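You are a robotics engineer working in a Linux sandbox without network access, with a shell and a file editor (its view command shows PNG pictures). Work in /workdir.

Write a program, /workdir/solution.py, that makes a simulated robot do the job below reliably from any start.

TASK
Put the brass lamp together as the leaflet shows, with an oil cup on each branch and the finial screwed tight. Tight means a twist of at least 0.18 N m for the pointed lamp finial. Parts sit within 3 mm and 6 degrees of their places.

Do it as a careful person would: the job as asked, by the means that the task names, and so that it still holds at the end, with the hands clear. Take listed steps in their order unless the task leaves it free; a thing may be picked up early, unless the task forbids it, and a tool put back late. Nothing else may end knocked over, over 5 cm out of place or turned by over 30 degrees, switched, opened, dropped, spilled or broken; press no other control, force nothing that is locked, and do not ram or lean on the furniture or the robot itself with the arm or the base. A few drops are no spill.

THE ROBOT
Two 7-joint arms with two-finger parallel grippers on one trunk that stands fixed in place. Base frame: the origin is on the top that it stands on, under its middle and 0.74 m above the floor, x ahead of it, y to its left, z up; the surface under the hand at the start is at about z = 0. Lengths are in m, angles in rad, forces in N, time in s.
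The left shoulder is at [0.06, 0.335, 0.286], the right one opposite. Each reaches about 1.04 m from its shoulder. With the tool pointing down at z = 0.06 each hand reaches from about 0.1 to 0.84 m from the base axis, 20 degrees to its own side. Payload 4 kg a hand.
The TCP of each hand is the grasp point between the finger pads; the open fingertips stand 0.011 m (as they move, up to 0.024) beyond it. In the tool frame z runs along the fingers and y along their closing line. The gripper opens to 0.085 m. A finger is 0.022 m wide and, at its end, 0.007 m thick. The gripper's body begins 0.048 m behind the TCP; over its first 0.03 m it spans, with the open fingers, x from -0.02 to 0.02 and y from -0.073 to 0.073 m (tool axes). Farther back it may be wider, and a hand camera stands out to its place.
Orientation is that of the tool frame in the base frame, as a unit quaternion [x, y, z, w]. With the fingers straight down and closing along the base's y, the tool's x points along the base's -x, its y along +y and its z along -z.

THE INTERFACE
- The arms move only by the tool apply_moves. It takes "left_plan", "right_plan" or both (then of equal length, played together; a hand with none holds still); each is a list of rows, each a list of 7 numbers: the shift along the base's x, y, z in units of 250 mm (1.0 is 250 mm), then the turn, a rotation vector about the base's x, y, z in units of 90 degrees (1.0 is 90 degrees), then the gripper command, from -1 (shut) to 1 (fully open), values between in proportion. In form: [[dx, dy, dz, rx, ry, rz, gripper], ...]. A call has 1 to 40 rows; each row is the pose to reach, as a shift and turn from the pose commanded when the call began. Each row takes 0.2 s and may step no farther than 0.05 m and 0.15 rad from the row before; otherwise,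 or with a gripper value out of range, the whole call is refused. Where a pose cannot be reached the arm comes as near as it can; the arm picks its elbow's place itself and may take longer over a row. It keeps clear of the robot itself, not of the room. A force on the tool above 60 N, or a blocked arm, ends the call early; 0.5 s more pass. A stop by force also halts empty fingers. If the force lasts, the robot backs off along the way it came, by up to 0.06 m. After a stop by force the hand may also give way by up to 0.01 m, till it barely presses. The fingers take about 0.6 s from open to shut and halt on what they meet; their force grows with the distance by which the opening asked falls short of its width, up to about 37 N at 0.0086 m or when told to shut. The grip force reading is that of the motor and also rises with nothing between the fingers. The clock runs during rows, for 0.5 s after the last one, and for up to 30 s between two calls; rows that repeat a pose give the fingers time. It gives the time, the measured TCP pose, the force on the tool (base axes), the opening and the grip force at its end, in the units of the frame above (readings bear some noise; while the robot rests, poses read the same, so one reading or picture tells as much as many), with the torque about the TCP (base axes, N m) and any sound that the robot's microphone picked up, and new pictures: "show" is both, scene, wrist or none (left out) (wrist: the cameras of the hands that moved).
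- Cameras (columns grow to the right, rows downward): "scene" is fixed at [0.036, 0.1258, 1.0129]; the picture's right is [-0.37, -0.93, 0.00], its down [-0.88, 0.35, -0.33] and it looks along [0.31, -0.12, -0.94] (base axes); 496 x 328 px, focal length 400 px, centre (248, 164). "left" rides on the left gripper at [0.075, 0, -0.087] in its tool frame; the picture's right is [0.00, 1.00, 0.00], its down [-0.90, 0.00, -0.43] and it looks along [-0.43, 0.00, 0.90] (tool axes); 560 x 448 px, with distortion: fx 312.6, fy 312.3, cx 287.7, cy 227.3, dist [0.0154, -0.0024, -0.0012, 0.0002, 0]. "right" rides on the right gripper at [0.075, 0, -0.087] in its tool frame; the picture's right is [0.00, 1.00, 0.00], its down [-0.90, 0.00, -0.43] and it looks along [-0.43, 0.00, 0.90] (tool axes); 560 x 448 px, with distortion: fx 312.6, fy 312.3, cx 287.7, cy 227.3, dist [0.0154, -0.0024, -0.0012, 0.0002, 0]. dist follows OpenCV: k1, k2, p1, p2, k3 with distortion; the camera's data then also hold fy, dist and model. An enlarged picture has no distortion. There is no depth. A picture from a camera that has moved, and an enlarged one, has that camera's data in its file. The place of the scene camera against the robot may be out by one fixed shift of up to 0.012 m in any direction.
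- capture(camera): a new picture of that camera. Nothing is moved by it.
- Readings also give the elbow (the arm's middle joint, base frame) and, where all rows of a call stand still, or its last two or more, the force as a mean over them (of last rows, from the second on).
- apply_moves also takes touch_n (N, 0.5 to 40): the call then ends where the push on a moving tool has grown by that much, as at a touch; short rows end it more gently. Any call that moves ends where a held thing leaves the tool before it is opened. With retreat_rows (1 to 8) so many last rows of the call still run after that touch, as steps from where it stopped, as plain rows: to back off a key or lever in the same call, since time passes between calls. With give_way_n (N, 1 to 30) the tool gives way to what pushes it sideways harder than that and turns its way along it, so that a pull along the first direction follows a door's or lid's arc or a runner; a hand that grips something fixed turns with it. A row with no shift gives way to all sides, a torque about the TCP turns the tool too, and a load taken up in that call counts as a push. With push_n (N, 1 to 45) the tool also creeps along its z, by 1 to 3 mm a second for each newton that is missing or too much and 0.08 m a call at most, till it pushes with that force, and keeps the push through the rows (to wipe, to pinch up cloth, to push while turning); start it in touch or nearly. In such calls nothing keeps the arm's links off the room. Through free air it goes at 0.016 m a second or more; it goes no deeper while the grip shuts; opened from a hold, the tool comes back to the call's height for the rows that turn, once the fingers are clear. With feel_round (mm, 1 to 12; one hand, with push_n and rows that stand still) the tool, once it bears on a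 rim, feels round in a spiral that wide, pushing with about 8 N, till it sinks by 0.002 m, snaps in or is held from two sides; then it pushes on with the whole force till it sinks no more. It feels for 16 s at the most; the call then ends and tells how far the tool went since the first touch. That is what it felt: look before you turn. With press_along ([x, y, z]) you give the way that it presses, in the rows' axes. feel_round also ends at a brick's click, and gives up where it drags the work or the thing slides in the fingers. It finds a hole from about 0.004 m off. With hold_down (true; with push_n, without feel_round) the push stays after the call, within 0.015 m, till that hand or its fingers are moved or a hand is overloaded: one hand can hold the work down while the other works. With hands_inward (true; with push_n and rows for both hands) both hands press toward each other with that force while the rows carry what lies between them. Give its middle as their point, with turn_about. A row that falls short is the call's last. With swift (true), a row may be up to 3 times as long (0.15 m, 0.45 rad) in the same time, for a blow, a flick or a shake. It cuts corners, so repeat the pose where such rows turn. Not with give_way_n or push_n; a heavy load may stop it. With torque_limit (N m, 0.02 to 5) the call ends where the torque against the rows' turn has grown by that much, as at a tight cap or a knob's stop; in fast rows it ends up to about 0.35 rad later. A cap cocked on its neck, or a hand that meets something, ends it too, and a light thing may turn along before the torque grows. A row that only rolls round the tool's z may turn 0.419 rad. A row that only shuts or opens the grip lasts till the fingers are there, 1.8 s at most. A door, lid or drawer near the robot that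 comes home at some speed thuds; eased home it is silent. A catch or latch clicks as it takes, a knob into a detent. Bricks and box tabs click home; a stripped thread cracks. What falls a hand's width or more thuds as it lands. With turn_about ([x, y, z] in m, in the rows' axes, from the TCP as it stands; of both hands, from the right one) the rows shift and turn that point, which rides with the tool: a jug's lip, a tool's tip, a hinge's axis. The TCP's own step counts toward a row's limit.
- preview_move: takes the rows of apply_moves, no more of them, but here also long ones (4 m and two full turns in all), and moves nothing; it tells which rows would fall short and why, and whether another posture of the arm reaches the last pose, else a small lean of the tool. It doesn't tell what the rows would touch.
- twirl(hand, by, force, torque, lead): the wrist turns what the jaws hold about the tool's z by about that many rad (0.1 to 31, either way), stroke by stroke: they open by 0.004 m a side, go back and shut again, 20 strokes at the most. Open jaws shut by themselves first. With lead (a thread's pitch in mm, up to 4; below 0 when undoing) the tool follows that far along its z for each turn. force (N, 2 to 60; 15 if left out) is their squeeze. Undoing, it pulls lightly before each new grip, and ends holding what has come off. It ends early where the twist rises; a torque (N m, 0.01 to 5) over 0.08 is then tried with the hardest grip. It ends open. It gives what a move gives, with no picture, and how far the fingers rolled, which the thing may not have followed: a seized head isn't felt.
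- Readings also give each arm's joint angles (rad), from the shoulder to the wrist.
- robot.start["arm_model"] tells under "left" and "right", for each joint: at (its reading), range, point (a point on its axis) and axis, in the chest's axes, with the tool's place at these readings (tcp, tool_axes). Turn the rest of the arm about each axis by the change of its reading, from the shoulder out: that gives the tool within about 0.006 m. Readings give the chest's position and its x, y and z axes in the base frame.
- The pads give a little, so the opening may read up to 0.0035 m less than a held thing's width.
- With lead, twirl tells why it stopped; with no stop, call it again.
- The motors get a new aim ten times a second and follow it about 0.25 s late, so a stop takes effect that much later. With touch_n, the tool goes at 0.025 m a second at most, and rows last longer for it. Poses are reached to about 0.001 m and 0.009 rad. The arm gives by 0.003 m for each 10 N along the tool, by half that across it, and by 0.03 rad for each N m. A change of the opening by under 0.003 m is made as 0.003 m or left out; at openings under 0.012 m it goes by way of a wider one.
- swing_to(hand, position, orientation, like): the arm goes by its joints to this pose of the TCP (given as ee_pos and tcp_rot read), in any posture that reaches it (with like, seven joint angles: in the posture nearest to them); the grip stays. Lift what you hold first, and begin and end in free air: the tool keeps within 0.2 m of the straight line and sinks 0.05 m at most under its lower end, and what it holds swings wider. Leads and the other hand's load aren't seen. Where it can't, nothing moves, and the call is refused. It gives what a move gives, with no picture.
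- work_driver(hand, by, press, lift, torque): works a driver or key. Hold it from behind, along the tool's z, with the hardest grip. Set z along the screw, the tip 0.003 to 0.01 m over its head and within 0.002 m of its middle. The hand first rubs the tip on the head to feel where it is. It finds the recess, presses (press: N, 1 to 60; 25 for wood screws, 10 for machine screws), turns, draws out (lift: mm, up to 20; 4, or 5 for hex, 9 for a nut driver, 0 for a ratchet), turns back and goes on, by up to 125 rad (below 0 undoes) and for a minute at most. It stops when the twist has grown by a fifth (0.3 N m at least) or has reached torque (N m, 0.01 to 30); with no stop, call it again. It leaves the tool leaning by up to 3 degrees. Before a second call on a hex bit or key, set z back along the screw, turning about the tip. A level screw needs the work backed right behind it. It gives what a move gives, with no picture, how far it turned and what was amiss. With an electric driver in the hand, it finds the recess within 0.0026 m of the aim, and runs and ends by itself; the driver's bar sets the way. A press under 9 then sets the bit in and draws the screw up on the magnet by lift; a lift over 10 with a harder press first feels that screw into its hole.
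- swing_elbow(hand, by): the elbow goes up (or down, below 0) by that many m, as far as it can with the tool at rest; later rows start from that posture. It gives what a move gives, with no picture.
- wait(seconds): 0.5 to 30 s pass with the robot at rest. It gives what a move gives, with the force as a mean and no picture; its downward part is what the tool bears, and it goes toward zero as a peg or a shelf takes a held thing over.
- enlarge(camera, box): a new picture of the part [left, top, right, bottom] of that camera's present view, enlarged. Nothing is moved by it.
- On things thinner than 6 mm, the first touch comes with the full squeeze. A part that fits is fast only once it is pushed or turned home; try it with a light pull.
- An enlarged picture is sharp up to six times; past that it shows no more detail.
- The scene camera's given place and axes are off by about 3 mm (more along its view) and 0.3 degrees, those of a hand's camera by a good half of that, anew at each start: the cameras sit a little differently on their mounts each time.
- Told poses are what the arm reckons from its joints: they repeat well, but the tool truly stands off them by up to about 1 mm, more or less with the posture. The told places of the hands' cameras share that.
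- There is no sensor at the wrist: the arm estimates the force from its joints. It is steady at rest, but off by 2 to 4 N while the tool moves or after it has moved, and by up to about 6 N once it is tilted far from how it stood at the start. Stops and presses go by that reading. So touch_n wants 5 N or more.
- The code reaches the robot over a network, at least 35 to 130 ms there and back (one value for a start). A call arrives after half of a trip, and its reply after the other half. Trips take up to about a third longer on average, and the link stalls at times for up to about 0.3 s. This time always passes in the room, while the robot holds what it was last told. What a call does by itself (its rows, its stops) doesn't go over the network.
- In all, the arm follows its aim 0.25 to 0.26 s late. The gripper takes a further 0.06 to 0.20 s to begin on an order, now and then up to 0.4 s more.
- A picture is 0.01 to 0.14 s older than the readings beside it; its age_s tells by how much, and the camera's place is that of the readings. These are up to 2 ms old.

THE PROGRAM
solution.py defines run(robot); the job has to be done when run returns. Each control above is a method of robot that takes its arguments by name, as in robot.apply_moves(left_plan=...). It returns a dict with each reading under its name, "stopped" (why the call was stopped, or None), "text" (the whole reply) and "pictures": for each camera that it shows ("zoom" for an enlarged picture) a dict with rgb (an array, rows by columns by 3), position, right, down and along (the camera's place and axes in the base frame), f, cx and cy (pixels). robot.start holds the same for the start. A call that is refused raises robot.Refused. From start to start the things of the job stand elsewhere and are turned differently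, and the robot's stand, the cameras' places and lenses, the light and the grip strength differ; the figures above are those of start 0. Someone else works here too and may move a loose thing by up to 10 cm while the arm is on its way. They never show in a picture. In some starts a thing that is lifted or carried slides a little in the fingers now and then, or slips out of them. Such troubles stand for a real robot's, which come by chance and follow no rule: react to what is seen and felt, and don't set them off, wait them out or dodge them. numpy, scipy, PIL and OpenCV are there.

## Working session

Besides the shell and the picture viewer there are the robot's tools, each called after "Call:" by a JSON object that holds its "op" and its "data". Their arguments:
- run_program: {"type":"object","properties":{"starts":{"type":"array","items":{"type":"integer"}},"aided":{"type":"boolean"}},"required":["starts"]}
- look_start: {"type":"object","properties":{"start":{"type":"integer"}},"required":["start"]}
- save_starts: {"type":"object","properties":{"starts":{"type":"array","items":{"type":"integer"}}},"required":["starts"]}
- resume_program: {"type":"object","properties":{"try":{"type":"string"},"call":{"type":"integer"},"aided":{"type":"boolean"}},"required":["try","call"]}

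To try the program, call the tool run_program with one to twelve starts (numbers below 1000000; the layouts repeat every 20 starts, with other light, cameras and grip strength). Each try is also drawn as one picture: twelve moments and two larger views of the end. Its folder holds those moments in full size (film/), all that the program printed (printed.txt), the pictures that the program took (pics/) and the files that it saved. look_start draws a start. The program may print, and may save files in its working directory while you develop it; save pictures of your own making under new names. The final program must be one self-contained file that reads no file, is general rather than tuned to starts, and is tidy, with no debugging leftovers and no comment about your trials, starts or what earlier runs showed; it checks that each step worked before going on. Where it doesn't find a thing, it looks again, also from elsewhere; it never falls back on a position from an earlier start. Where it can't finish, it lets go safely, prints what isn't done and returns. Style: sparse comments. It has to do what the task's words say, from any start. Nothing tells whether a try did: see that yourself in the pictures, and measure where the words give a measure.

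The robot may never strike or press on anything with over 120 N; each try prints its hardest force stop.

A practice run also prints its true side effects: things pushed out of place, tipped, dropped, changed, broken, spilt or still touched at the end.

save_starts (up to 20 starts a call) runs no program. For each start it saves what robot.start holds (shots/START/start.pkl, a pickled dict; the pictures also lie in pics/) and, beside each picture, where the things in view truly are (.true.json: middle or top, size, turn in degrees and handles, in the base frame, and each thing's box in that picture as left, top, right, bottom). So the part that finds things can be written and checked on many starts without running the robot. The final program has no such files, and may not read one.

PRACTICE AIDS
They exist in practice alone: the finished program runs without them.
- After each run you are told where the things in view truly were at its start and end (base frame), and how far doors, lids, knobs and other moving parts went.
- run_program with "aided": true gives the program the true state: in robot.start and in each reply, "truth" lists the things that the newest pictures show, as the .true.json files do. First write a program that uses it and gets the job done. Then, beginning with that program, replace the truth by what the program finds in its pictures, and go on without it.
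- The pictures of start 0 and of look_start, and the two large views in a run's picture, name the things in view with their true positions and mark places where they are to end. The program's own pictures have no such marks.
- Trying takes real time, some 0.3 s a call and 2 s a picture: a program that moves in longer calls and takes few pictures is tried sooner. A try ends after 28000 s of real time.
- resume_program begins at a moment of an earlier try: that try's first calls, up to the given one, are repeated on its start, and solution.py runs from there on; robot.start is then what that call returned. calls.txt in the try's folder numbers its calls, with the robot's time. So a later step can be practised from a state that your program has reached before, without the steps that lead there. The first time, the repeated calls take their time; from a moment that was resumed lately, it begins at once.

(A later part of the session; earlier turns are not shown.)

View /workdir/runs/036_start121/film.png

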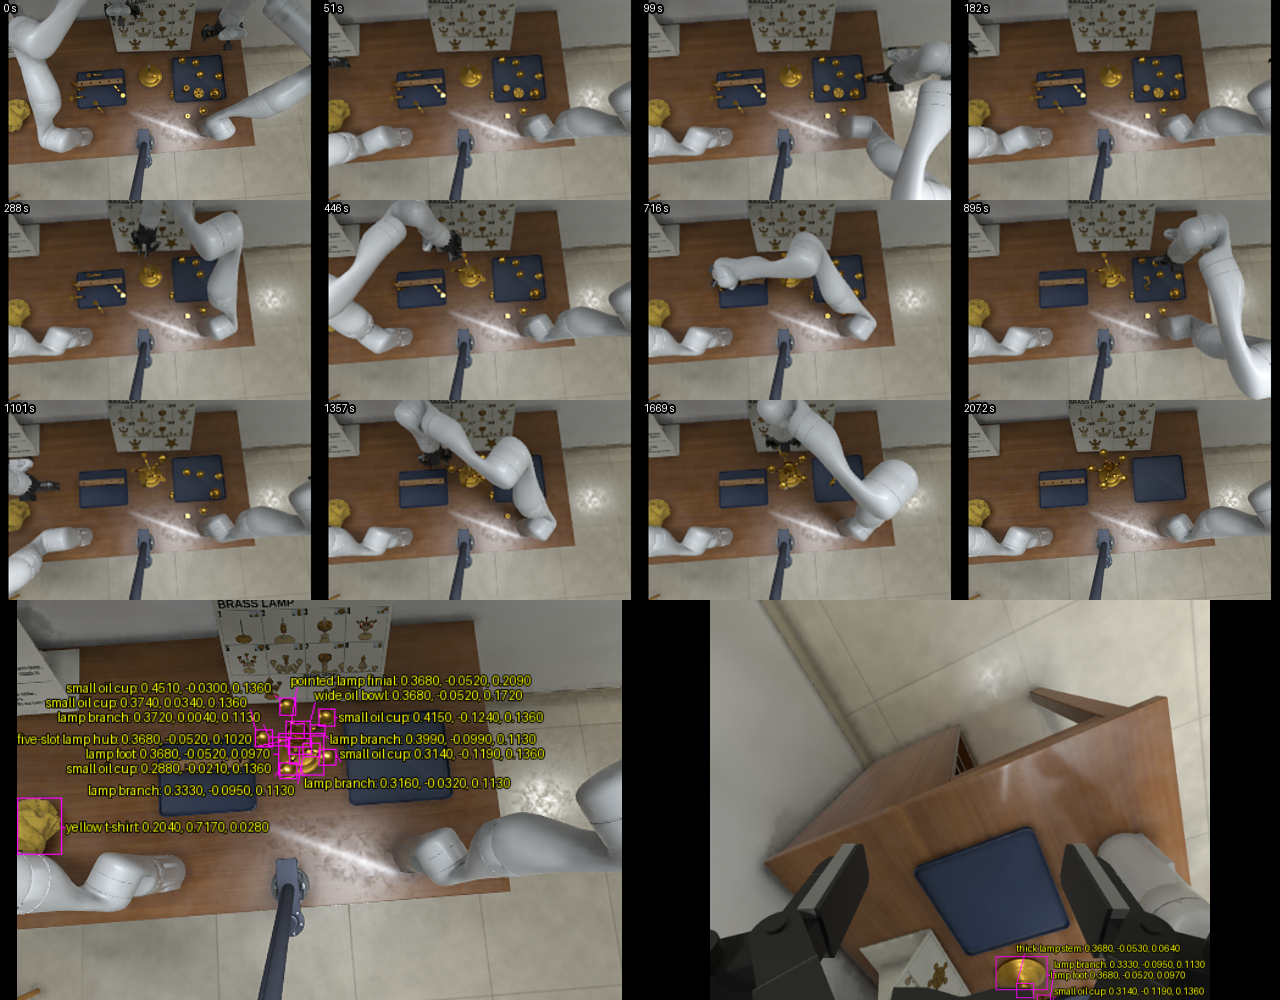

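View /workdir/tmp/a.png

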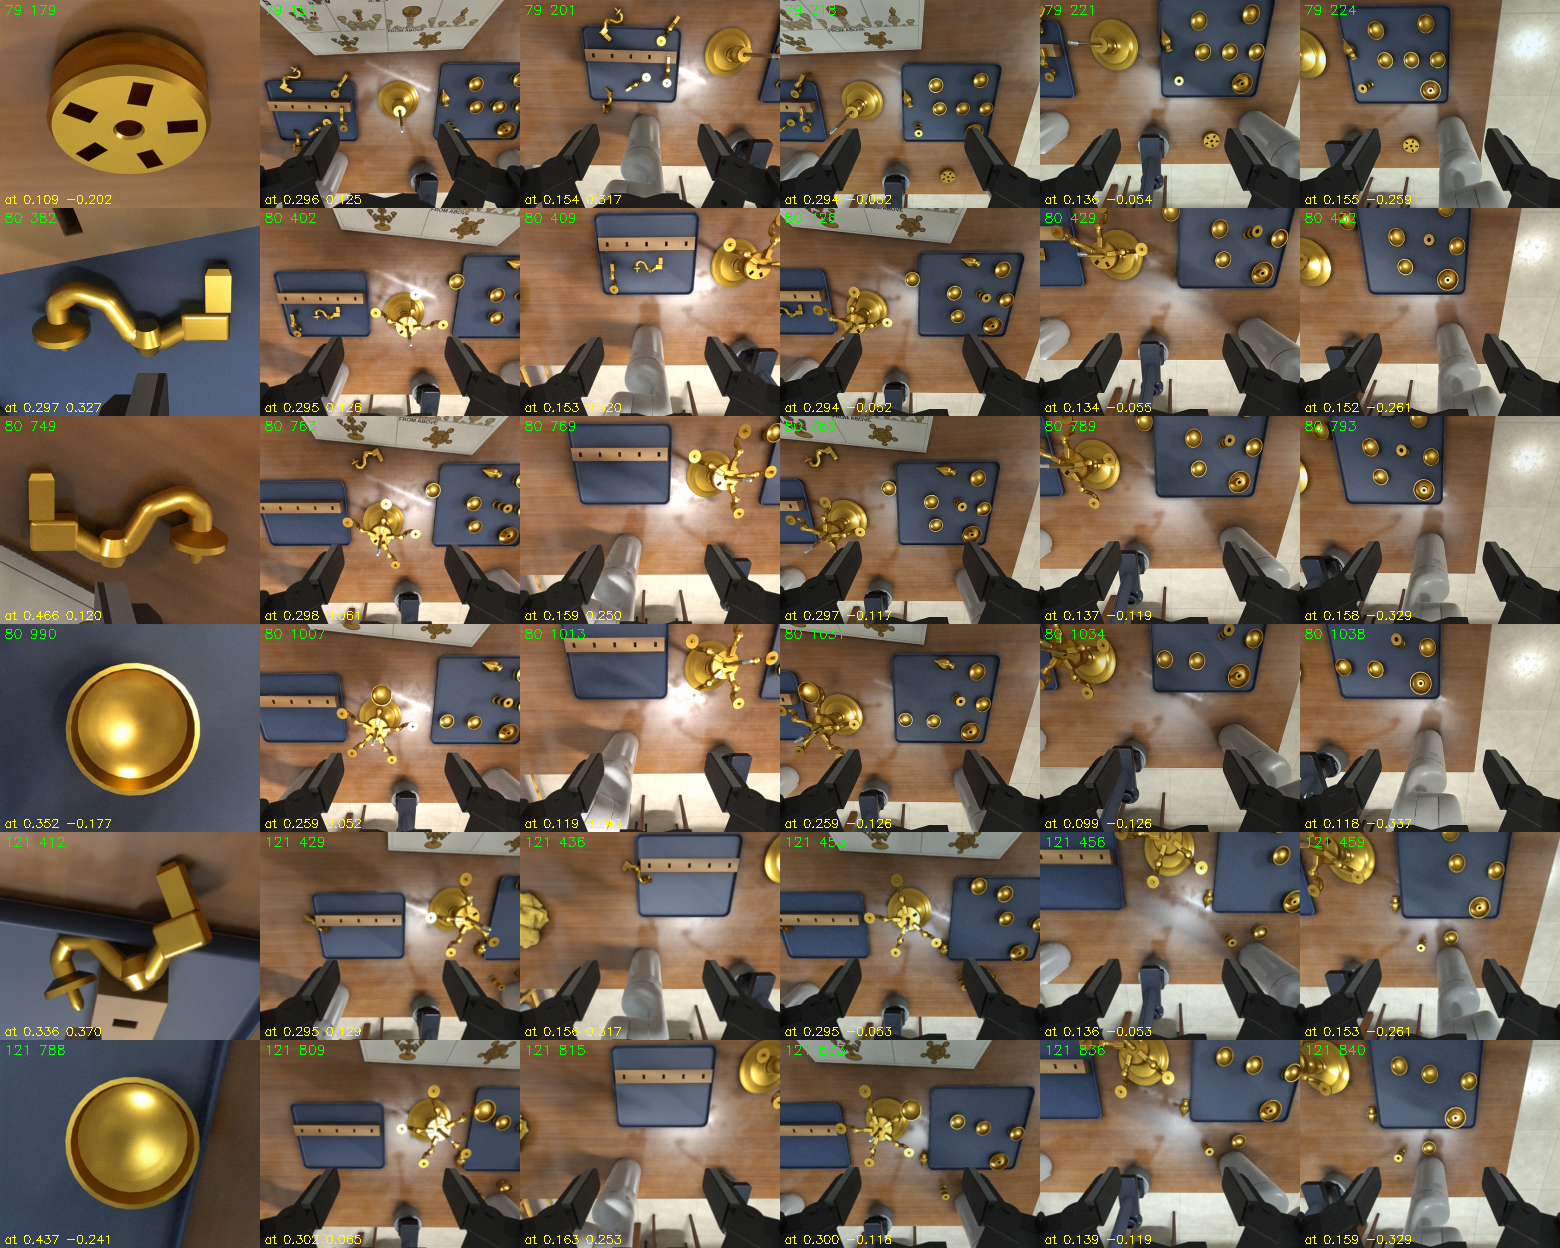

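Call:
{"op": "run_program", "data": {"starts": [82,83,84,85,86,87,90,93]}}

```text
start 82: the program ran to its end; ended at 1469 s after 1052 calls; force stops 0; side effects: none; picture: runs/037_start82/film.png
truly, at the start (base frame, m): lamp foot middle [0.309, 0.081, 0.097], turned -98.0 degrees; thick lamp stem middle [0.272, -0.201, 0.032], turned -61.0 degrees; five-slot lamp hub middle [0.198, -0.162, 0.014], turned -90.0 degrees; wide oil bowl middle [0.198, -0.262, 0.014], turned -90.0 degrees; lamp branch middle [0.346, 0.471, 0.021], turned -65.0 degrees; small oil cup middle [0.283, -0.103, 0.018], turned -113.0 degrees; lamp branch middle [0.164, 0.472, 0.017], turned -98.0 degrees; small oil cup middle [0.055, -0.206, 0.014], turned -82.0 degrees; lamp branch middle [0.315, 0.353, 0.027], turned -6.0 degrees; small oil cup middle [0.283, -0.282, 0.018], turned -90.0 degrees; lamp branch middle [0.179, 0.324, 0.021], turned 84.0 degrees; small oil cup middle [0.392, -0.15, 0.018], turned -147.0 degrees; lamp branch middle [0.395, 0.238, 0.009], turned 100.0 degrees; small oil cup middle [0.343, -0.239, 0.018], turned 9.0 degrees; pointed lamp finial middle [0.368, -0.072, 0.031], turned -90.0 degrees; lamp leaflet middle [0.555, 0.121, 0.133], turned -85.0 degrees
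truly, at the end (base frame, m): lamp foot middle [0.309, 0.081, 0.097], turned -98.0 degrees; five-slot lamp hub middle [0.309, 0.082, 0.102], turned -111.0 degrees; wide oil bowl middle [0.309, 0.081, 0.172], turned -45.0 degrees; lamp branch middle [0.362, 0.096, 0.113], turned 15.0 degrees; small oil cup middle [0.255, 0.015, 0.136], turned -121.0 degrees; lamp branch middle [0.257, 0.101, 0.113], turned 159.0 degrees; small oil cup middle [0.314, 0.168, 0.136], turned -97.0 degrees; lamp branch middle [0.339, 0.035, 0.113], turned -57.0 degrees; small oil cup middle [0.228, 0.112, 0.136], turned -97.0 degrees; lamp branch middle [0.274, 0.038, 0.113], turned -129.0 degrees; small oil cup middle [0.355, 0.009, 0.136], turned -158.0 degrees; lamp branch middle [0.312, 0.137, 0.113], turned 87.0 degrees; small oil cup middle [0.392, 0.104, 0.136], turned -19.0 degrees; pointed lamp finial middle [0.309, 0.081, 0.209], turned -95.0 degrees; yellow t-shirt middle [0.154, 0.867, 0.028], its own corners (two of the hem, then the upper outer ends) [[0.131, 0.816, 0.001], [0.076, 0.918, 0.002], [0.072, 0.911, 0.002], [0.201, 0.843, 0.001]], the middle of its top edge [0.212, 0.915, 0.005], 19% lying open
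Setback: the branch cannot be fitted with this grip.
The lamp is together and the finial is tight.

start 83: the program ran to its end; ended at 1455 s after 1029 calls; force stops 0; side effects: none; picture: runs/037_start83/film.png
truly, at the start (base frame, m): lamp foot middle [0.381, 0.025, 0.097], turned -178.0 degrees; thick lamp stem middle [0.183, -0.114, 0.028], turned 75.0 degrees; five-slot lamp hub middle [0.14, -0.247, 0.01], turned 1.0 degrees; slim lamp stem middle [0.13, -0.176, 0.025], turned 168.0 degrees; wide oil bowl middle [0.248, -0.312, 0.014], turned -90.0 degrees; lamp branch middle [0.411, 0.444, 0.019], turned -121.0 degrees; small oil cup middle [0.333, -0.192, 0.018], turned -90.0 degrees; lamp branch middle [0.255, 0.364, 0.013], turned -162.0 degrees; small oil cup middle [0.265, -0.119, 0.018], turned -73.0 degrees; lamp branch middle [0.307, 0.339, 0.035], turned 175.0 degrees; small oil cup middle [0.333, -0.332, 0.018], turned -90.0 degrees; lamp branch middle [0.291, 0.207, 0.018], turned -83.0 degrees; small oil cup middle [0.395, -0.207, 0.018], turned -75.0 degrees; lamp branch middle [0.4, 0.261, 0.014], turned -151.0 degrees; small oil cup middle [0.406, -0.325, 0.018], turned -172.0 degrees; pointed lamp finial middle [0.418, -0.122, 0.031], turned -90.0 degrees
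truly, at the end (base frame, m): lamp foot middle [0.381, 0.025, 0.097], turned -178.0 degrees; five-slot lamp hub middle [0.381, 0.025, 0.102], turned 37.0 degrees; wide oil bowl middle [0.381, 0.024, 0.172], turned -88.0 degrees; lamp branch middle [0.327, 0.04, 0.113], turned 163.0 degrees; small oil cup middle [0.298, 0.049, 0.136], turned -63.0 degrees; lamp branch middle [0.433, 0.043, 0.113], turned 19.0 degrees; small oil cup middle [0.379, 0.111, 0.136], turned -66.0 degrees; lamp branch middle [0.349, -0.021, 0.113], turned -125.0 degrees; small oil cup middle [0.461, 0.053, 0.136], turned -146.0 degrees; lamp branch middle [0.414, -0.02, 0.113], turned -53.0 degrees; small oil cup middle [0.331, -0.046, 0.136], turned -59.0 degrees; lamp branch middle [0.38, 0.08, 0.113], turned 91.0 degrees; small oil cup middle [0.432, -0.044, 0.136], turned -116.0 degrees; pointed lamp finial middle [0.381, 0.025, 0.209], turned -122.0 degrees; yellow t-shirt middle [0.204, 0.817, 0.028], its own corners (two of the hem, then the upper outer ends) [[0.181, 0.766, 0.001], [0.126, 0.868, 0.002], [0.122, 0.861, 0.002], [0.251, 0.793, 0.001]], the middle of its top edge [0.262, 0.865, 0.005], 19% lying open
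Setback: the left hand fell short of its goal (the held thing left the tool).
Setback: the branch has slipped out of the left hand.
The lamp is together and the finial is tight.

start 84: the program ran to its end; ended at 1295 s after 909 calls; force stops 0; side effects: none; picture: runs/037_start84/film.png
truly, at the start (base frame, m): lamp foot middle [0.272, -0.129, 0.097], turned -99.0 degrees; thick lamp stem middle [0.232, -0.329, 0.032], turned 25.0 degrees; five-slot lamp hub middle [0.248, -0.412, 0.014], turned -90.0 degrees; slim lamp stem middle [0.354, -0.343, 0.029], turned -179.0 degrees; wide oil bowl middle [0.248, -0.512, 0.014], turned -90.0 degrees; lamp branch middle [0.423, 0.056, 0.026], turned -110.0 degrees; small oil cup middle [0.316, -0.454, 0.018], turned 12.0 degrees; lamp branch middle [0.253, 0.191, 0.021], turned -36.0 degrees; small oil cup middle [0.133, -0.416, 0.014], turned 36.0 degrees; lamp branch middle [0.353, 0.285, 0.009], turned -169.0 degrees; small oil cup middle [0.333, -0.532, 0.018], turned -90.0 degrees; lamp branch middle [0.307, 0.078, 0.035], turned -180.0 degrees; small oil cup middle [0.418, -0.412, 0.018], turned -90.0 degrees; lamp branch middle [0.199, 0.011, 0.009], turned 102.0 degrees; small oil cup middle [0.397, -0.474, 0.018], turned -122.0 degrees; pointed lamp finial middle [0.326, -0.231, 0.014], turned 83.0 degrees
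truly, at the end (base frame, m): lamp foot middle [0.272, -0.129, 0.097], turned -99.0 degrees; thick lamp stem middle [0.272, -0.129, 0.064], turned 24.0 degrees; five-slot lamp hub middle [0.271, -0.129, 0.102], turned -83.0 degrees; slim lamp stem middle [0.272, -0.129, 0.137], turned 179.0 degrees; wide oil bowl middle [0.273, -0.129, 0.172], turned -92.0 degrees; lamp branch middle [0.32, -0.156, 0.113], turned -29.0 degrees; small oil cup middle [0.254, -0.213, 0.136], turned 16.0 degrees; lamp branch middle [0.248, -0.078, 0.113], turned 115.0 degrees; small oil cup middle [0.186, -0.139, 0.136], turned 43.0 degrees; lamp branch middle [0.26, -0.184, 0.113], turned -101.0 degrees; small oil cup middle [0.235, -0.051, 0.136], turned -36.0 degrees; lamp branch middle [0.216, -0.136, 0.113], turned -173.0 degrees; small oil cup middle [0.347, -0.172, 0.136], turned -29.0 degrees; lamp branch middle [0.312, -0.091, 0.113], turned 43.0 degrees; small oil cup middle [0.334, -0.07, 0.136], turned -67.0 degrees; pointed lamp finial middle [0.272, -0.129, 0.209], turned 6.0 degrees
The lamp is together and the finial is tight.

start 85: the program ran to its end; ended at 2285 s after 1593 calls; force stops 0; side effects: none; picture: runs/037_start85/film.png
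truly, at the start (base frame, m): lamp foot middle [0.346, 0.052, 0.097], turned -5.0 degrees; thick lamp stem middle [0.107, -0.141, 0.028], turned 108.0 degrees; five-slot lamp hub middle [0.26, -0.211, 0.014], turned 170.0 degrees; slim lamp stem middle [0.118, -0.24, 0.025], turned -53.0 degrees; wide oil bowl middle [0.264, -0.316, 0.014], turned 11.0 degrees; lamp branch middle [0.218, 0.349, 0.025], turned -70.0 degrees; small oil cup middle [0.333, -0.192, 0.018], turned -90.0 degrees; lamp branch middle [0.204, 0.23, 0.012], turned 137.0 degrees; small oil cup middle [0.353, -0.279, 0.018], turned 89.0 degrees; lamp branch middle [0.294, 0.457, 0.018], turned 99.0 degrees; small oil cup middle [0.333, -0.332, 0.018], turned -90.0 degrees; lamp branch middle [0.3, 0.233, 0.013], turned -72.0 degrees; small oil cup middle [0.307, -0.101, 0.018], turned -111.0 degrees; lamp branch middle [0.413, 0.287, 0.018], turned 11.0 degrees; small oil cup middle [0.427, -0.062, 0.014], turned 23.0 degrees; pointed lamp finial middle [0.425, -0.268, 0.019], turned 92.0 degrees
truly, at the end (base frame, m): lamp foot middle [0.346, 0.052, 0.097], turned -5.0 degrees; five-slot lamp hub middle [0.345, 0.051, 0.102], turned 162.0 degrees; wide oil bowl middle [0.346, 0.052, 0.172], turned 9.0 degrees; lamp branch middle [0.3, 0.084, 0.113], turned 144.0 degrees; small oil cup middle [0.371, -0.031, 0.136], turned -86.0 degrees; lamp branch middle [0.362, -0.002, 0.113], turned -72.0 degrees; small oil cup middle [0.372, 0.134, 0.136], turned 103.0 degrees; lamp branch middle [0.3, 0.018, 0.113], turned -144.0 degrees; small oil cup middle [0.276, 0.0, 0.136], turned 6.0 degrees; lamp branch middle [0.363, 0.104, 0.113], turned 72.0 degrees; small oil cup middle [0.276, 0.102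, 0.136], turned -100.0 degrees; lamp branch middle [0.401, 0.051, 0.113], turned 0.0 degrees; small oil cup middle [0.431, 0.051, 0.136], turned 38.0 degrees; pointed lamp finial middle [0.346, 0.052, 0.209], turned -70.0 degrees; yellow t-shirt middle [0.204, 0.817, 0.028], its own corners (two of the hem, then the upper outer ends) [[0.181, 0.766, 0.001], [0.126, 0.868, 0.002], [0.122, 0.861, 0.002], [0.251, 0.793, 0.001]], the middle of its top edge [0.262, 0.865, 0.005], 19% lying open
Setback: the left hand fell short of its goal (the held thing left the tool).
Setback: the branch has slipped out of the left hand.
Setback: the branch cannot be fitted with this grip.
Setback: the left hand fell short of its goal (the held thing left the tool).
Setback: the branch has slipped out of the left hand.
Setback: the left hand fell short of its goal (the held thing left the tool).
Setback: the cup has slipped out of the left hand.
Setback: the left hand fell short of its goal (the held thing left the tool).
Setback: the bowl has slipped out of the left hand.
The lamp is together and the finial is tight.

start 86: the program ran to its end; ended at 1936 s after 1290 calls; force stops 0; side effects: none; picture: runs/037_start86/film.png
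truly, at the start (base frame, m): lamp foot middle [0.345, -0.028, 0.097], turned 77.0 degrees; thick lamp stem middle [0.146, -0.333, 0.028], turned 105.0 degrees; five-slot lamp hub middle [0.111, -0.215, 0.01], turned 109.0 degrees; slim lamp stem middle [0.368, -0.217, 0.029], turned 141.0 degrees; wide oil bowl middle [0.248, -0.412, 0.014], turned -90.0 degrees; lamp branch middle [0.423, 0.182, 0.016], turned -91.0 degrees; small oil cup middle [0.257, -0.309, 0.018], turned 5.0 degrees; lamp branch middle [0.371, 0.363, 0.027], turned 103.0 degrees; small oil cup middle [0.34, -0.335, 0.018], turned -11.0 degrees; lamp branch middle [0.225, 0.253, 0.018], turned 146.0 degrees; small oil cup middle [0.333, -0.432, 0.018], turned -90.0 degrees; lamp branch middle [0.216, 0.203, 0.019], turned 4.0 degrees; small oil cup middle [0.409, -0.268, 0.018], turned -5.0 degrees; lamp branch middle [0.394, 0.268, 0.017], turned 28.0 degrees; small oil cup middle [0.428, -0.414, 0.018], turned -73.0 degrees; pointed lamp finial middle [0.205, -0.157, 0.015], turned 105.0 degrees
truly, at the end (base frame, m): lamp foot middle [0.345, -0.028, 0.097], turned 77.0 degrees; thick lamp stem middle [0.345, -0.028, 0.064], turned 140.0 degrees; five-slot lamp hub middle [0.345, -0.028, 0.102], turned 121.0 degrees; wide oil bowl middle [0.344, -0.028, 0.172], turned -104.0 degrees; lamp branch middle [0.387, -0.065, 0.113], turned -41.0 degrees; small oil cup middle [0.259, -0.02, 0.136], turned -5.0 degrees; lamp branch middle [0.332, 0.026, 0.113], turned 103.0 degrees; small oil cup middle [0.419, 0.016, 0.136], turned -10.0 degrees; lamp branch middle [0.323, -0.08, 0.113], turned -113.0 degrees; small oil cup middle [0.325, 0.055, 0.136], turned -47.0 degrees; lamp branch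 middle [0.393, 0.0, 0.113], turned 31.0 degrees; small oil cup middle [0.409, -0.085, 0.136], turned -11.0 degrees; lamp branch middle [0.289, -0.023, 0.113], turned 175.0 degrees; small oil cup middle [0.311, -0.108, 0.136], turned -61.0 degrees; pointed lamp finial middle [0.345, -0.028, 0.209], turned 102.0 degrees; yellow t-shirt middle [0.204, 0.717, 0.028], its own corners (two of the hem, then the upper outer ends) [[0.181, 0.666, 0.001], [0.126, 0.768, 0.002], [0.122, 0.761, 0.002], [0.251, 0.693, 0.001]], the middle of its top edge [0.262, 0.765, 0.005], 19% lying open
Setback: the right hand fell short of its goal (the held thing left the tool).
Setback: the branch has slipped out of the right hand.
Setback: the part has slid in the fingers.
Setback: the fingers missed the cup.
Setback: the right hand fell short of its goal (the held thing left the tool).
Setback: the finial has slipped out of the right hand.
The lamp is together and the finial is tight.

start 87: the program ran to its end; ended at 1961 s after 1348 calls; force stops 0; side effects: none; picture: runs/037_start87/film.png
truly, at the start (base frame, m): lamp foot middle [0.368, 0.091, 0.097], turned -98.0 degrees; thick lamp stem middle [0.132, -0.183, 0.028], turned 150.0 degrees; five-slot lamp hub middle [0.248, -0.212, 0.014], turned -90.0 degrees; slim lamp stem middle [0.319, -0.202, 0.029], turned 163.0 degrees; wide oil bowl middle [0.248, -0.312, 0.014], turned -90.0 degrees; lamp branch middle [0.264, 0.453, 0.014], turned -62.0 degrees; small oil cup middle [0.254, -0.126, 0.018], turned 64.0 degrees; lamp branch middle [0.307, 0.378, 0.035], turned 180.0 degrees; small oil cup middle [0.319, -0.254, 0.018], turned -80.0 degrees; lamp branch middle [0.203, 0.329, 0.012],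 turned 142.0 degrees; small oil cup middle [0.333, -0.332, 0.018], turned -90.0 degrees; lamp branch middle [0.262, 0.226, 0.021], turned 145.0 degrees; small oil cup middle [0.249, -0.061, 0.014], turned -97.0 degrees; lamp branch middle [0.377, 0.263, 0.021], turned 92.0 degrees; small oil cup middle [0.393, -0.183, 0.018], turned -71.0 degrees; pointed lamp finial middle [0.361, -0.048, 0.015], turned 49.0 degrees
truly, at the end (base frame, m): lamp foot middle [0.368, 0.091, 0.097], turned -98.0 degrees; five-slot lamp hub middle [0.367, 0.091, 0.102], turned 99.0 degrees; wide oil bowl middle [0.368, 0.091, 0.172], turned -99.0 degrees; lamp branch middle [0.328, 0.052, 0.113], turned -135.0 degrees; small oil cup middle [0.291, 0.13, 0.136], turned 60.0 degrees; lamp branch middle [0.423, 0.099, 0.113], turned 9.0 degrees; small oil cup middle [0.452, 0.104, 0.136], turned -100.0 degrees; lamp branch middle [0.393, 0.041, 0.113], turned -63.0 degrees; small oil cup middle [0.306, 0.031, 0.136], turned -74.0 degrees; lamp branch middle [0.318, 0.116, 0.113], turned 153.0 degrees; small oil cup middle [0.381, 0.176, 0.136], turned -80.0 degrees; lamp branch middle [0.376, 0.146, 0.113], turned 81.0 degrees; small oil cup middle [0.406, 0.014, 0.136], turned -86.0 degrees; pointed lamp finial middle [0.368, 0.091, 0.209], turned -1.0 degrees; yellow t-shirt middle [0.204, 0.817, 0.028], its own corners (two of the hem, then the upper outer ends) [[0.181, 0.766, 0.001], [0.126, 0.868, 0.002], [0.122, 0.861, 0.002], [0.251, 0.793, 0.001]], the middle of its top edge [0.262, 0.865, 0.005], 19% lying open
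Setback: the left hand fell short of its goal (the held thing left the tool).
Setback: the hub has slipped out of the left hand.
Setback: the part has slid in the fingers.
Setback: the fingers missed the branch.
Setback: the finial cannot be fitted with this grip.
The lamp is together and the finial is tight.

start 90: the program ran to its end; ended at 2184 s after 1576 calls; force stops 0; side effects: none; picture: runs/037_start90/film.png
truly, at the start (base frame, m): lamp foot middle [0.35, 0.067, 0.097], turned -1.0 degrees; thick lamp stem middle [0.228, -0.156, 0.032], turned -128.0 degrees; five-slot lamp hub middle [0.172, -0.287, 0.01], turned 177.0 degrees; slim lamp stem middle [0.282, -0.252, 0.029], turned -123.0 degrees; wide oil bowl middle [0.247, -0.323, 0.014], turned -91.0 degrees; lamp branch middle [0.232, 0.458, 0.012], turned 49.0 degrees; small oil cup middle [0.346, -0.175, 0.018], turned 5.0 degrees; lamp branch middle [0.285, 0.33, 0.021], turned 105.0 degrees; small oil cup middle [0.333, -0.273, 0.018], turned -91.0 degrees; lamp branch middle [0.373, 0.386, 0.013], turned -75.0 degrees; small oil cup middle [0.332, -0.343, 0.018], turned -91.0 degrees; lamp branch middle [0.393, 0.259, 0.014], turned -153.0 degrees; small oil cup middle [0.43, -0.058, 0.014], turned -113.0 degrees; lamp branch middle [0.197, 0.212, 0.012], turned -141.0 degrees; small oil cup middle [0.405, -0.324, 0.018], turned 164.0 degrees; pointed lamp finial middle [0.428, -0.214, 0.019], turned -26.0 degrees
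truly, at the end (base frame, m): lamp foot middle [0.35, 0.067, 0.097], turned -1.0 degrees; five-slot lamp hub middle [0.35, 0.067, 0.102], turned -168.0 degrees; wide oil bowl middle [0.35, 0.066, 0.172], turned -81.0 degrees; lamp branch middle [0.391, 0.03, 0.113], turned -42.0 degrees; small oil cup middle [0.414, 0.01, 0.136], turned 4.0 degrees; lamp branch middle [0.294, 0.073, 0.113], turned 174.0 degrees; small oil cup middle [0.264, 0.076, 0.136], turned -82.0 degrees; lamp branch middle [0.328, 0.016, 0.113], turned -114.0 degrees; small oil cup middle [0.331, 0.151, 0.136], turned -108.0 degrees; lamp branch middle [0.398, 0.095, 0.113], turned 30.0 degrees; small oil cup middle [0.424, 0.11, 0.136], turned -83.0 degrees; lamp branch middle [0.338, 0.121, 0.113], turned 102.0 degrees; small oil cup middle [0.316, -0.012, 0.136], turned -139.0 degrees; pointed lamp finial middle [0.35, 0.067, 0.209], turned 36.0 degrees
Setback: the left arm was stopped on its way (the held thing left the tool).
Setback: the branch has slipped out of the left hand.
Setback: the branch cannot be fitted with this grip.
Setback: the fingers missed the branch.
Setback: the bowl is not where it was.
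Setback: the left hand fell short of its goal (the held thing left the tool).
Setback: the finial has slipped out of the left hand.
The lamp is together and the finial is tight.

start 93: the program ran to its end; ended at 1862 s after 1279 calls; force stops 0; side effects: none; picture: runs/037_start93/film.png
truly, at the start (base frame, m): lamp foot middle [0.301, -0.164, 0.097], turned -143.0 degrees; thick lamp stem middle [0.195, -0.497, 0.032], turned -96.0 degrees; slim lamp stem middle [0.232, -0.43, 0.029], turned 10.0 degrees; wide oil bowl middle [0.198, -0.562, 0.014], turned -90.0 degrees; lamp branch middle [0.186, 0.086, 0.021], turned -91.0 degrees; small oil cup middle [0.305, -0.47, 0.018], turned 58.0 degrees; lamp branch middle [0.24, 0.066, 0.013], turned -97.0 degrees; lamp branch middle [0.175, 0.21, 0.018], turned 120.0 degrees; small oil cup middle [0.283, -0.582, 0.018], turned -90.0 degrees; lamp branch middle [0.343, -0.014, 0.021], turned -82.0 degrees; small oil cup middle [0.243, -0.309, 0.014], turned -103.0 degrees; lamp branch middle [0.359, 0.076, 0.019], turned 162.0 degrees; small oil cup middle [0.39, -0.562, 0.018], turned 155.0 degrees; pointed lamp finial middle [0.189, -0.307, 0.015], turned -13.0 degrees; lamp leaflet middle [0.54, -0.323, 0.133], turned -93.0 degrees; brass parts tray middle [0.283, -0.472, 0.007], turned -90.0 degrees
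truly, at the end (base frame, m): lamp foot middle [0.301, -0.164, 0.097], turned -143.0 degrees; thick lamp stem middle [0.301, -0.164, 0.064], turned -140.0 degrees; five-slot lamp hub middle [0.301, -0.164, 0.102], turned 119.0 degrees; wide oil bowl middle [0.301, -0.164, 0.172], turned -43.0 degrees; lamp branch middle [0.35, -0.137, 0.113], turned 29.0 degrees; small oil cup middle [0.265, -0.242, 0.136], turned 120.0 degrees; lamp branch middle [0.278, -0.214, 0.113], turned -115.0 degrees; small oil cup middle [0.216, -0.154, 0.136], turned -12.0 degrees; lamp branch middle [0.246, -0.157, 0.113], turned 173.0 degrees; small oil cup middle [0.376, -0.122, 0.136], turned -32.0 degrees; lamp branch middle [0.342, -0.202, 0.113], turned -43.0 degrees; small oil cup middle [0.285, -0.079, 0.136], turned 146.0 degrees; lamp branch middle [0.29, -0.109, 0.113], turned 101.0 degrees; small oil cup middle [0.364, -0.222, 0.136], turned -125.0 degrees; pointed lamp finial middle [0.301, -0.164, 0.209], turned 74.0 degrees; yellow t-shirt middle [0.154, 0.567, 0.028], its own corners (two of the hem, then the upper outer ends) [[0.131, 0.516, 0.001], [0.076, 0.618, 0.002], [0.072, 0.611, 0.002], [0.201, 0.543, 0.001]], the middle of its top edge [0.212, 0.615, 0.005], 19% lying open
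Setback: the branch has slid in the fingers.
Setback: the branch cannot be fitted with this grip.
Setback: the right hand fell short of its goal (the held thing left the tool).
Setback: the cup has slipped out of the right hand.
Setback: the fingers missed the bowl.
Setback: the left arm finds no free way.
Setback: the left arm finds no free way.
Setback: the left arm finds no free way.
The lamp is together and the finial is tight.
```

```bash
cd /workdir && md5sum solution.py tmp/solution_036.py && wc -l solution.py && python -c "import ast;ast.parse(open('solution.py').read());print('ok')" && ls runs | tail -20 && grep -n "open(\|np.load\|pickle\|imwrite\|truth" solution.py | head
```

```text
bbf155bff30e354a2ac8a7540ad0c63c  solution.py
bbf155bff30e354a2ac8a7540ad0c63c  tmp/solution_036.py
1926 solution.py
ok
035_start101
035_start67
035_start69
035_start81
036_start121
036_start71
036_start72
036_start74
036_start75
036_start77
036_start79
036_start80
037_start82
037_start83
037_start84
037_start85
037_start86
037_start87
037_start90
037_start93
```

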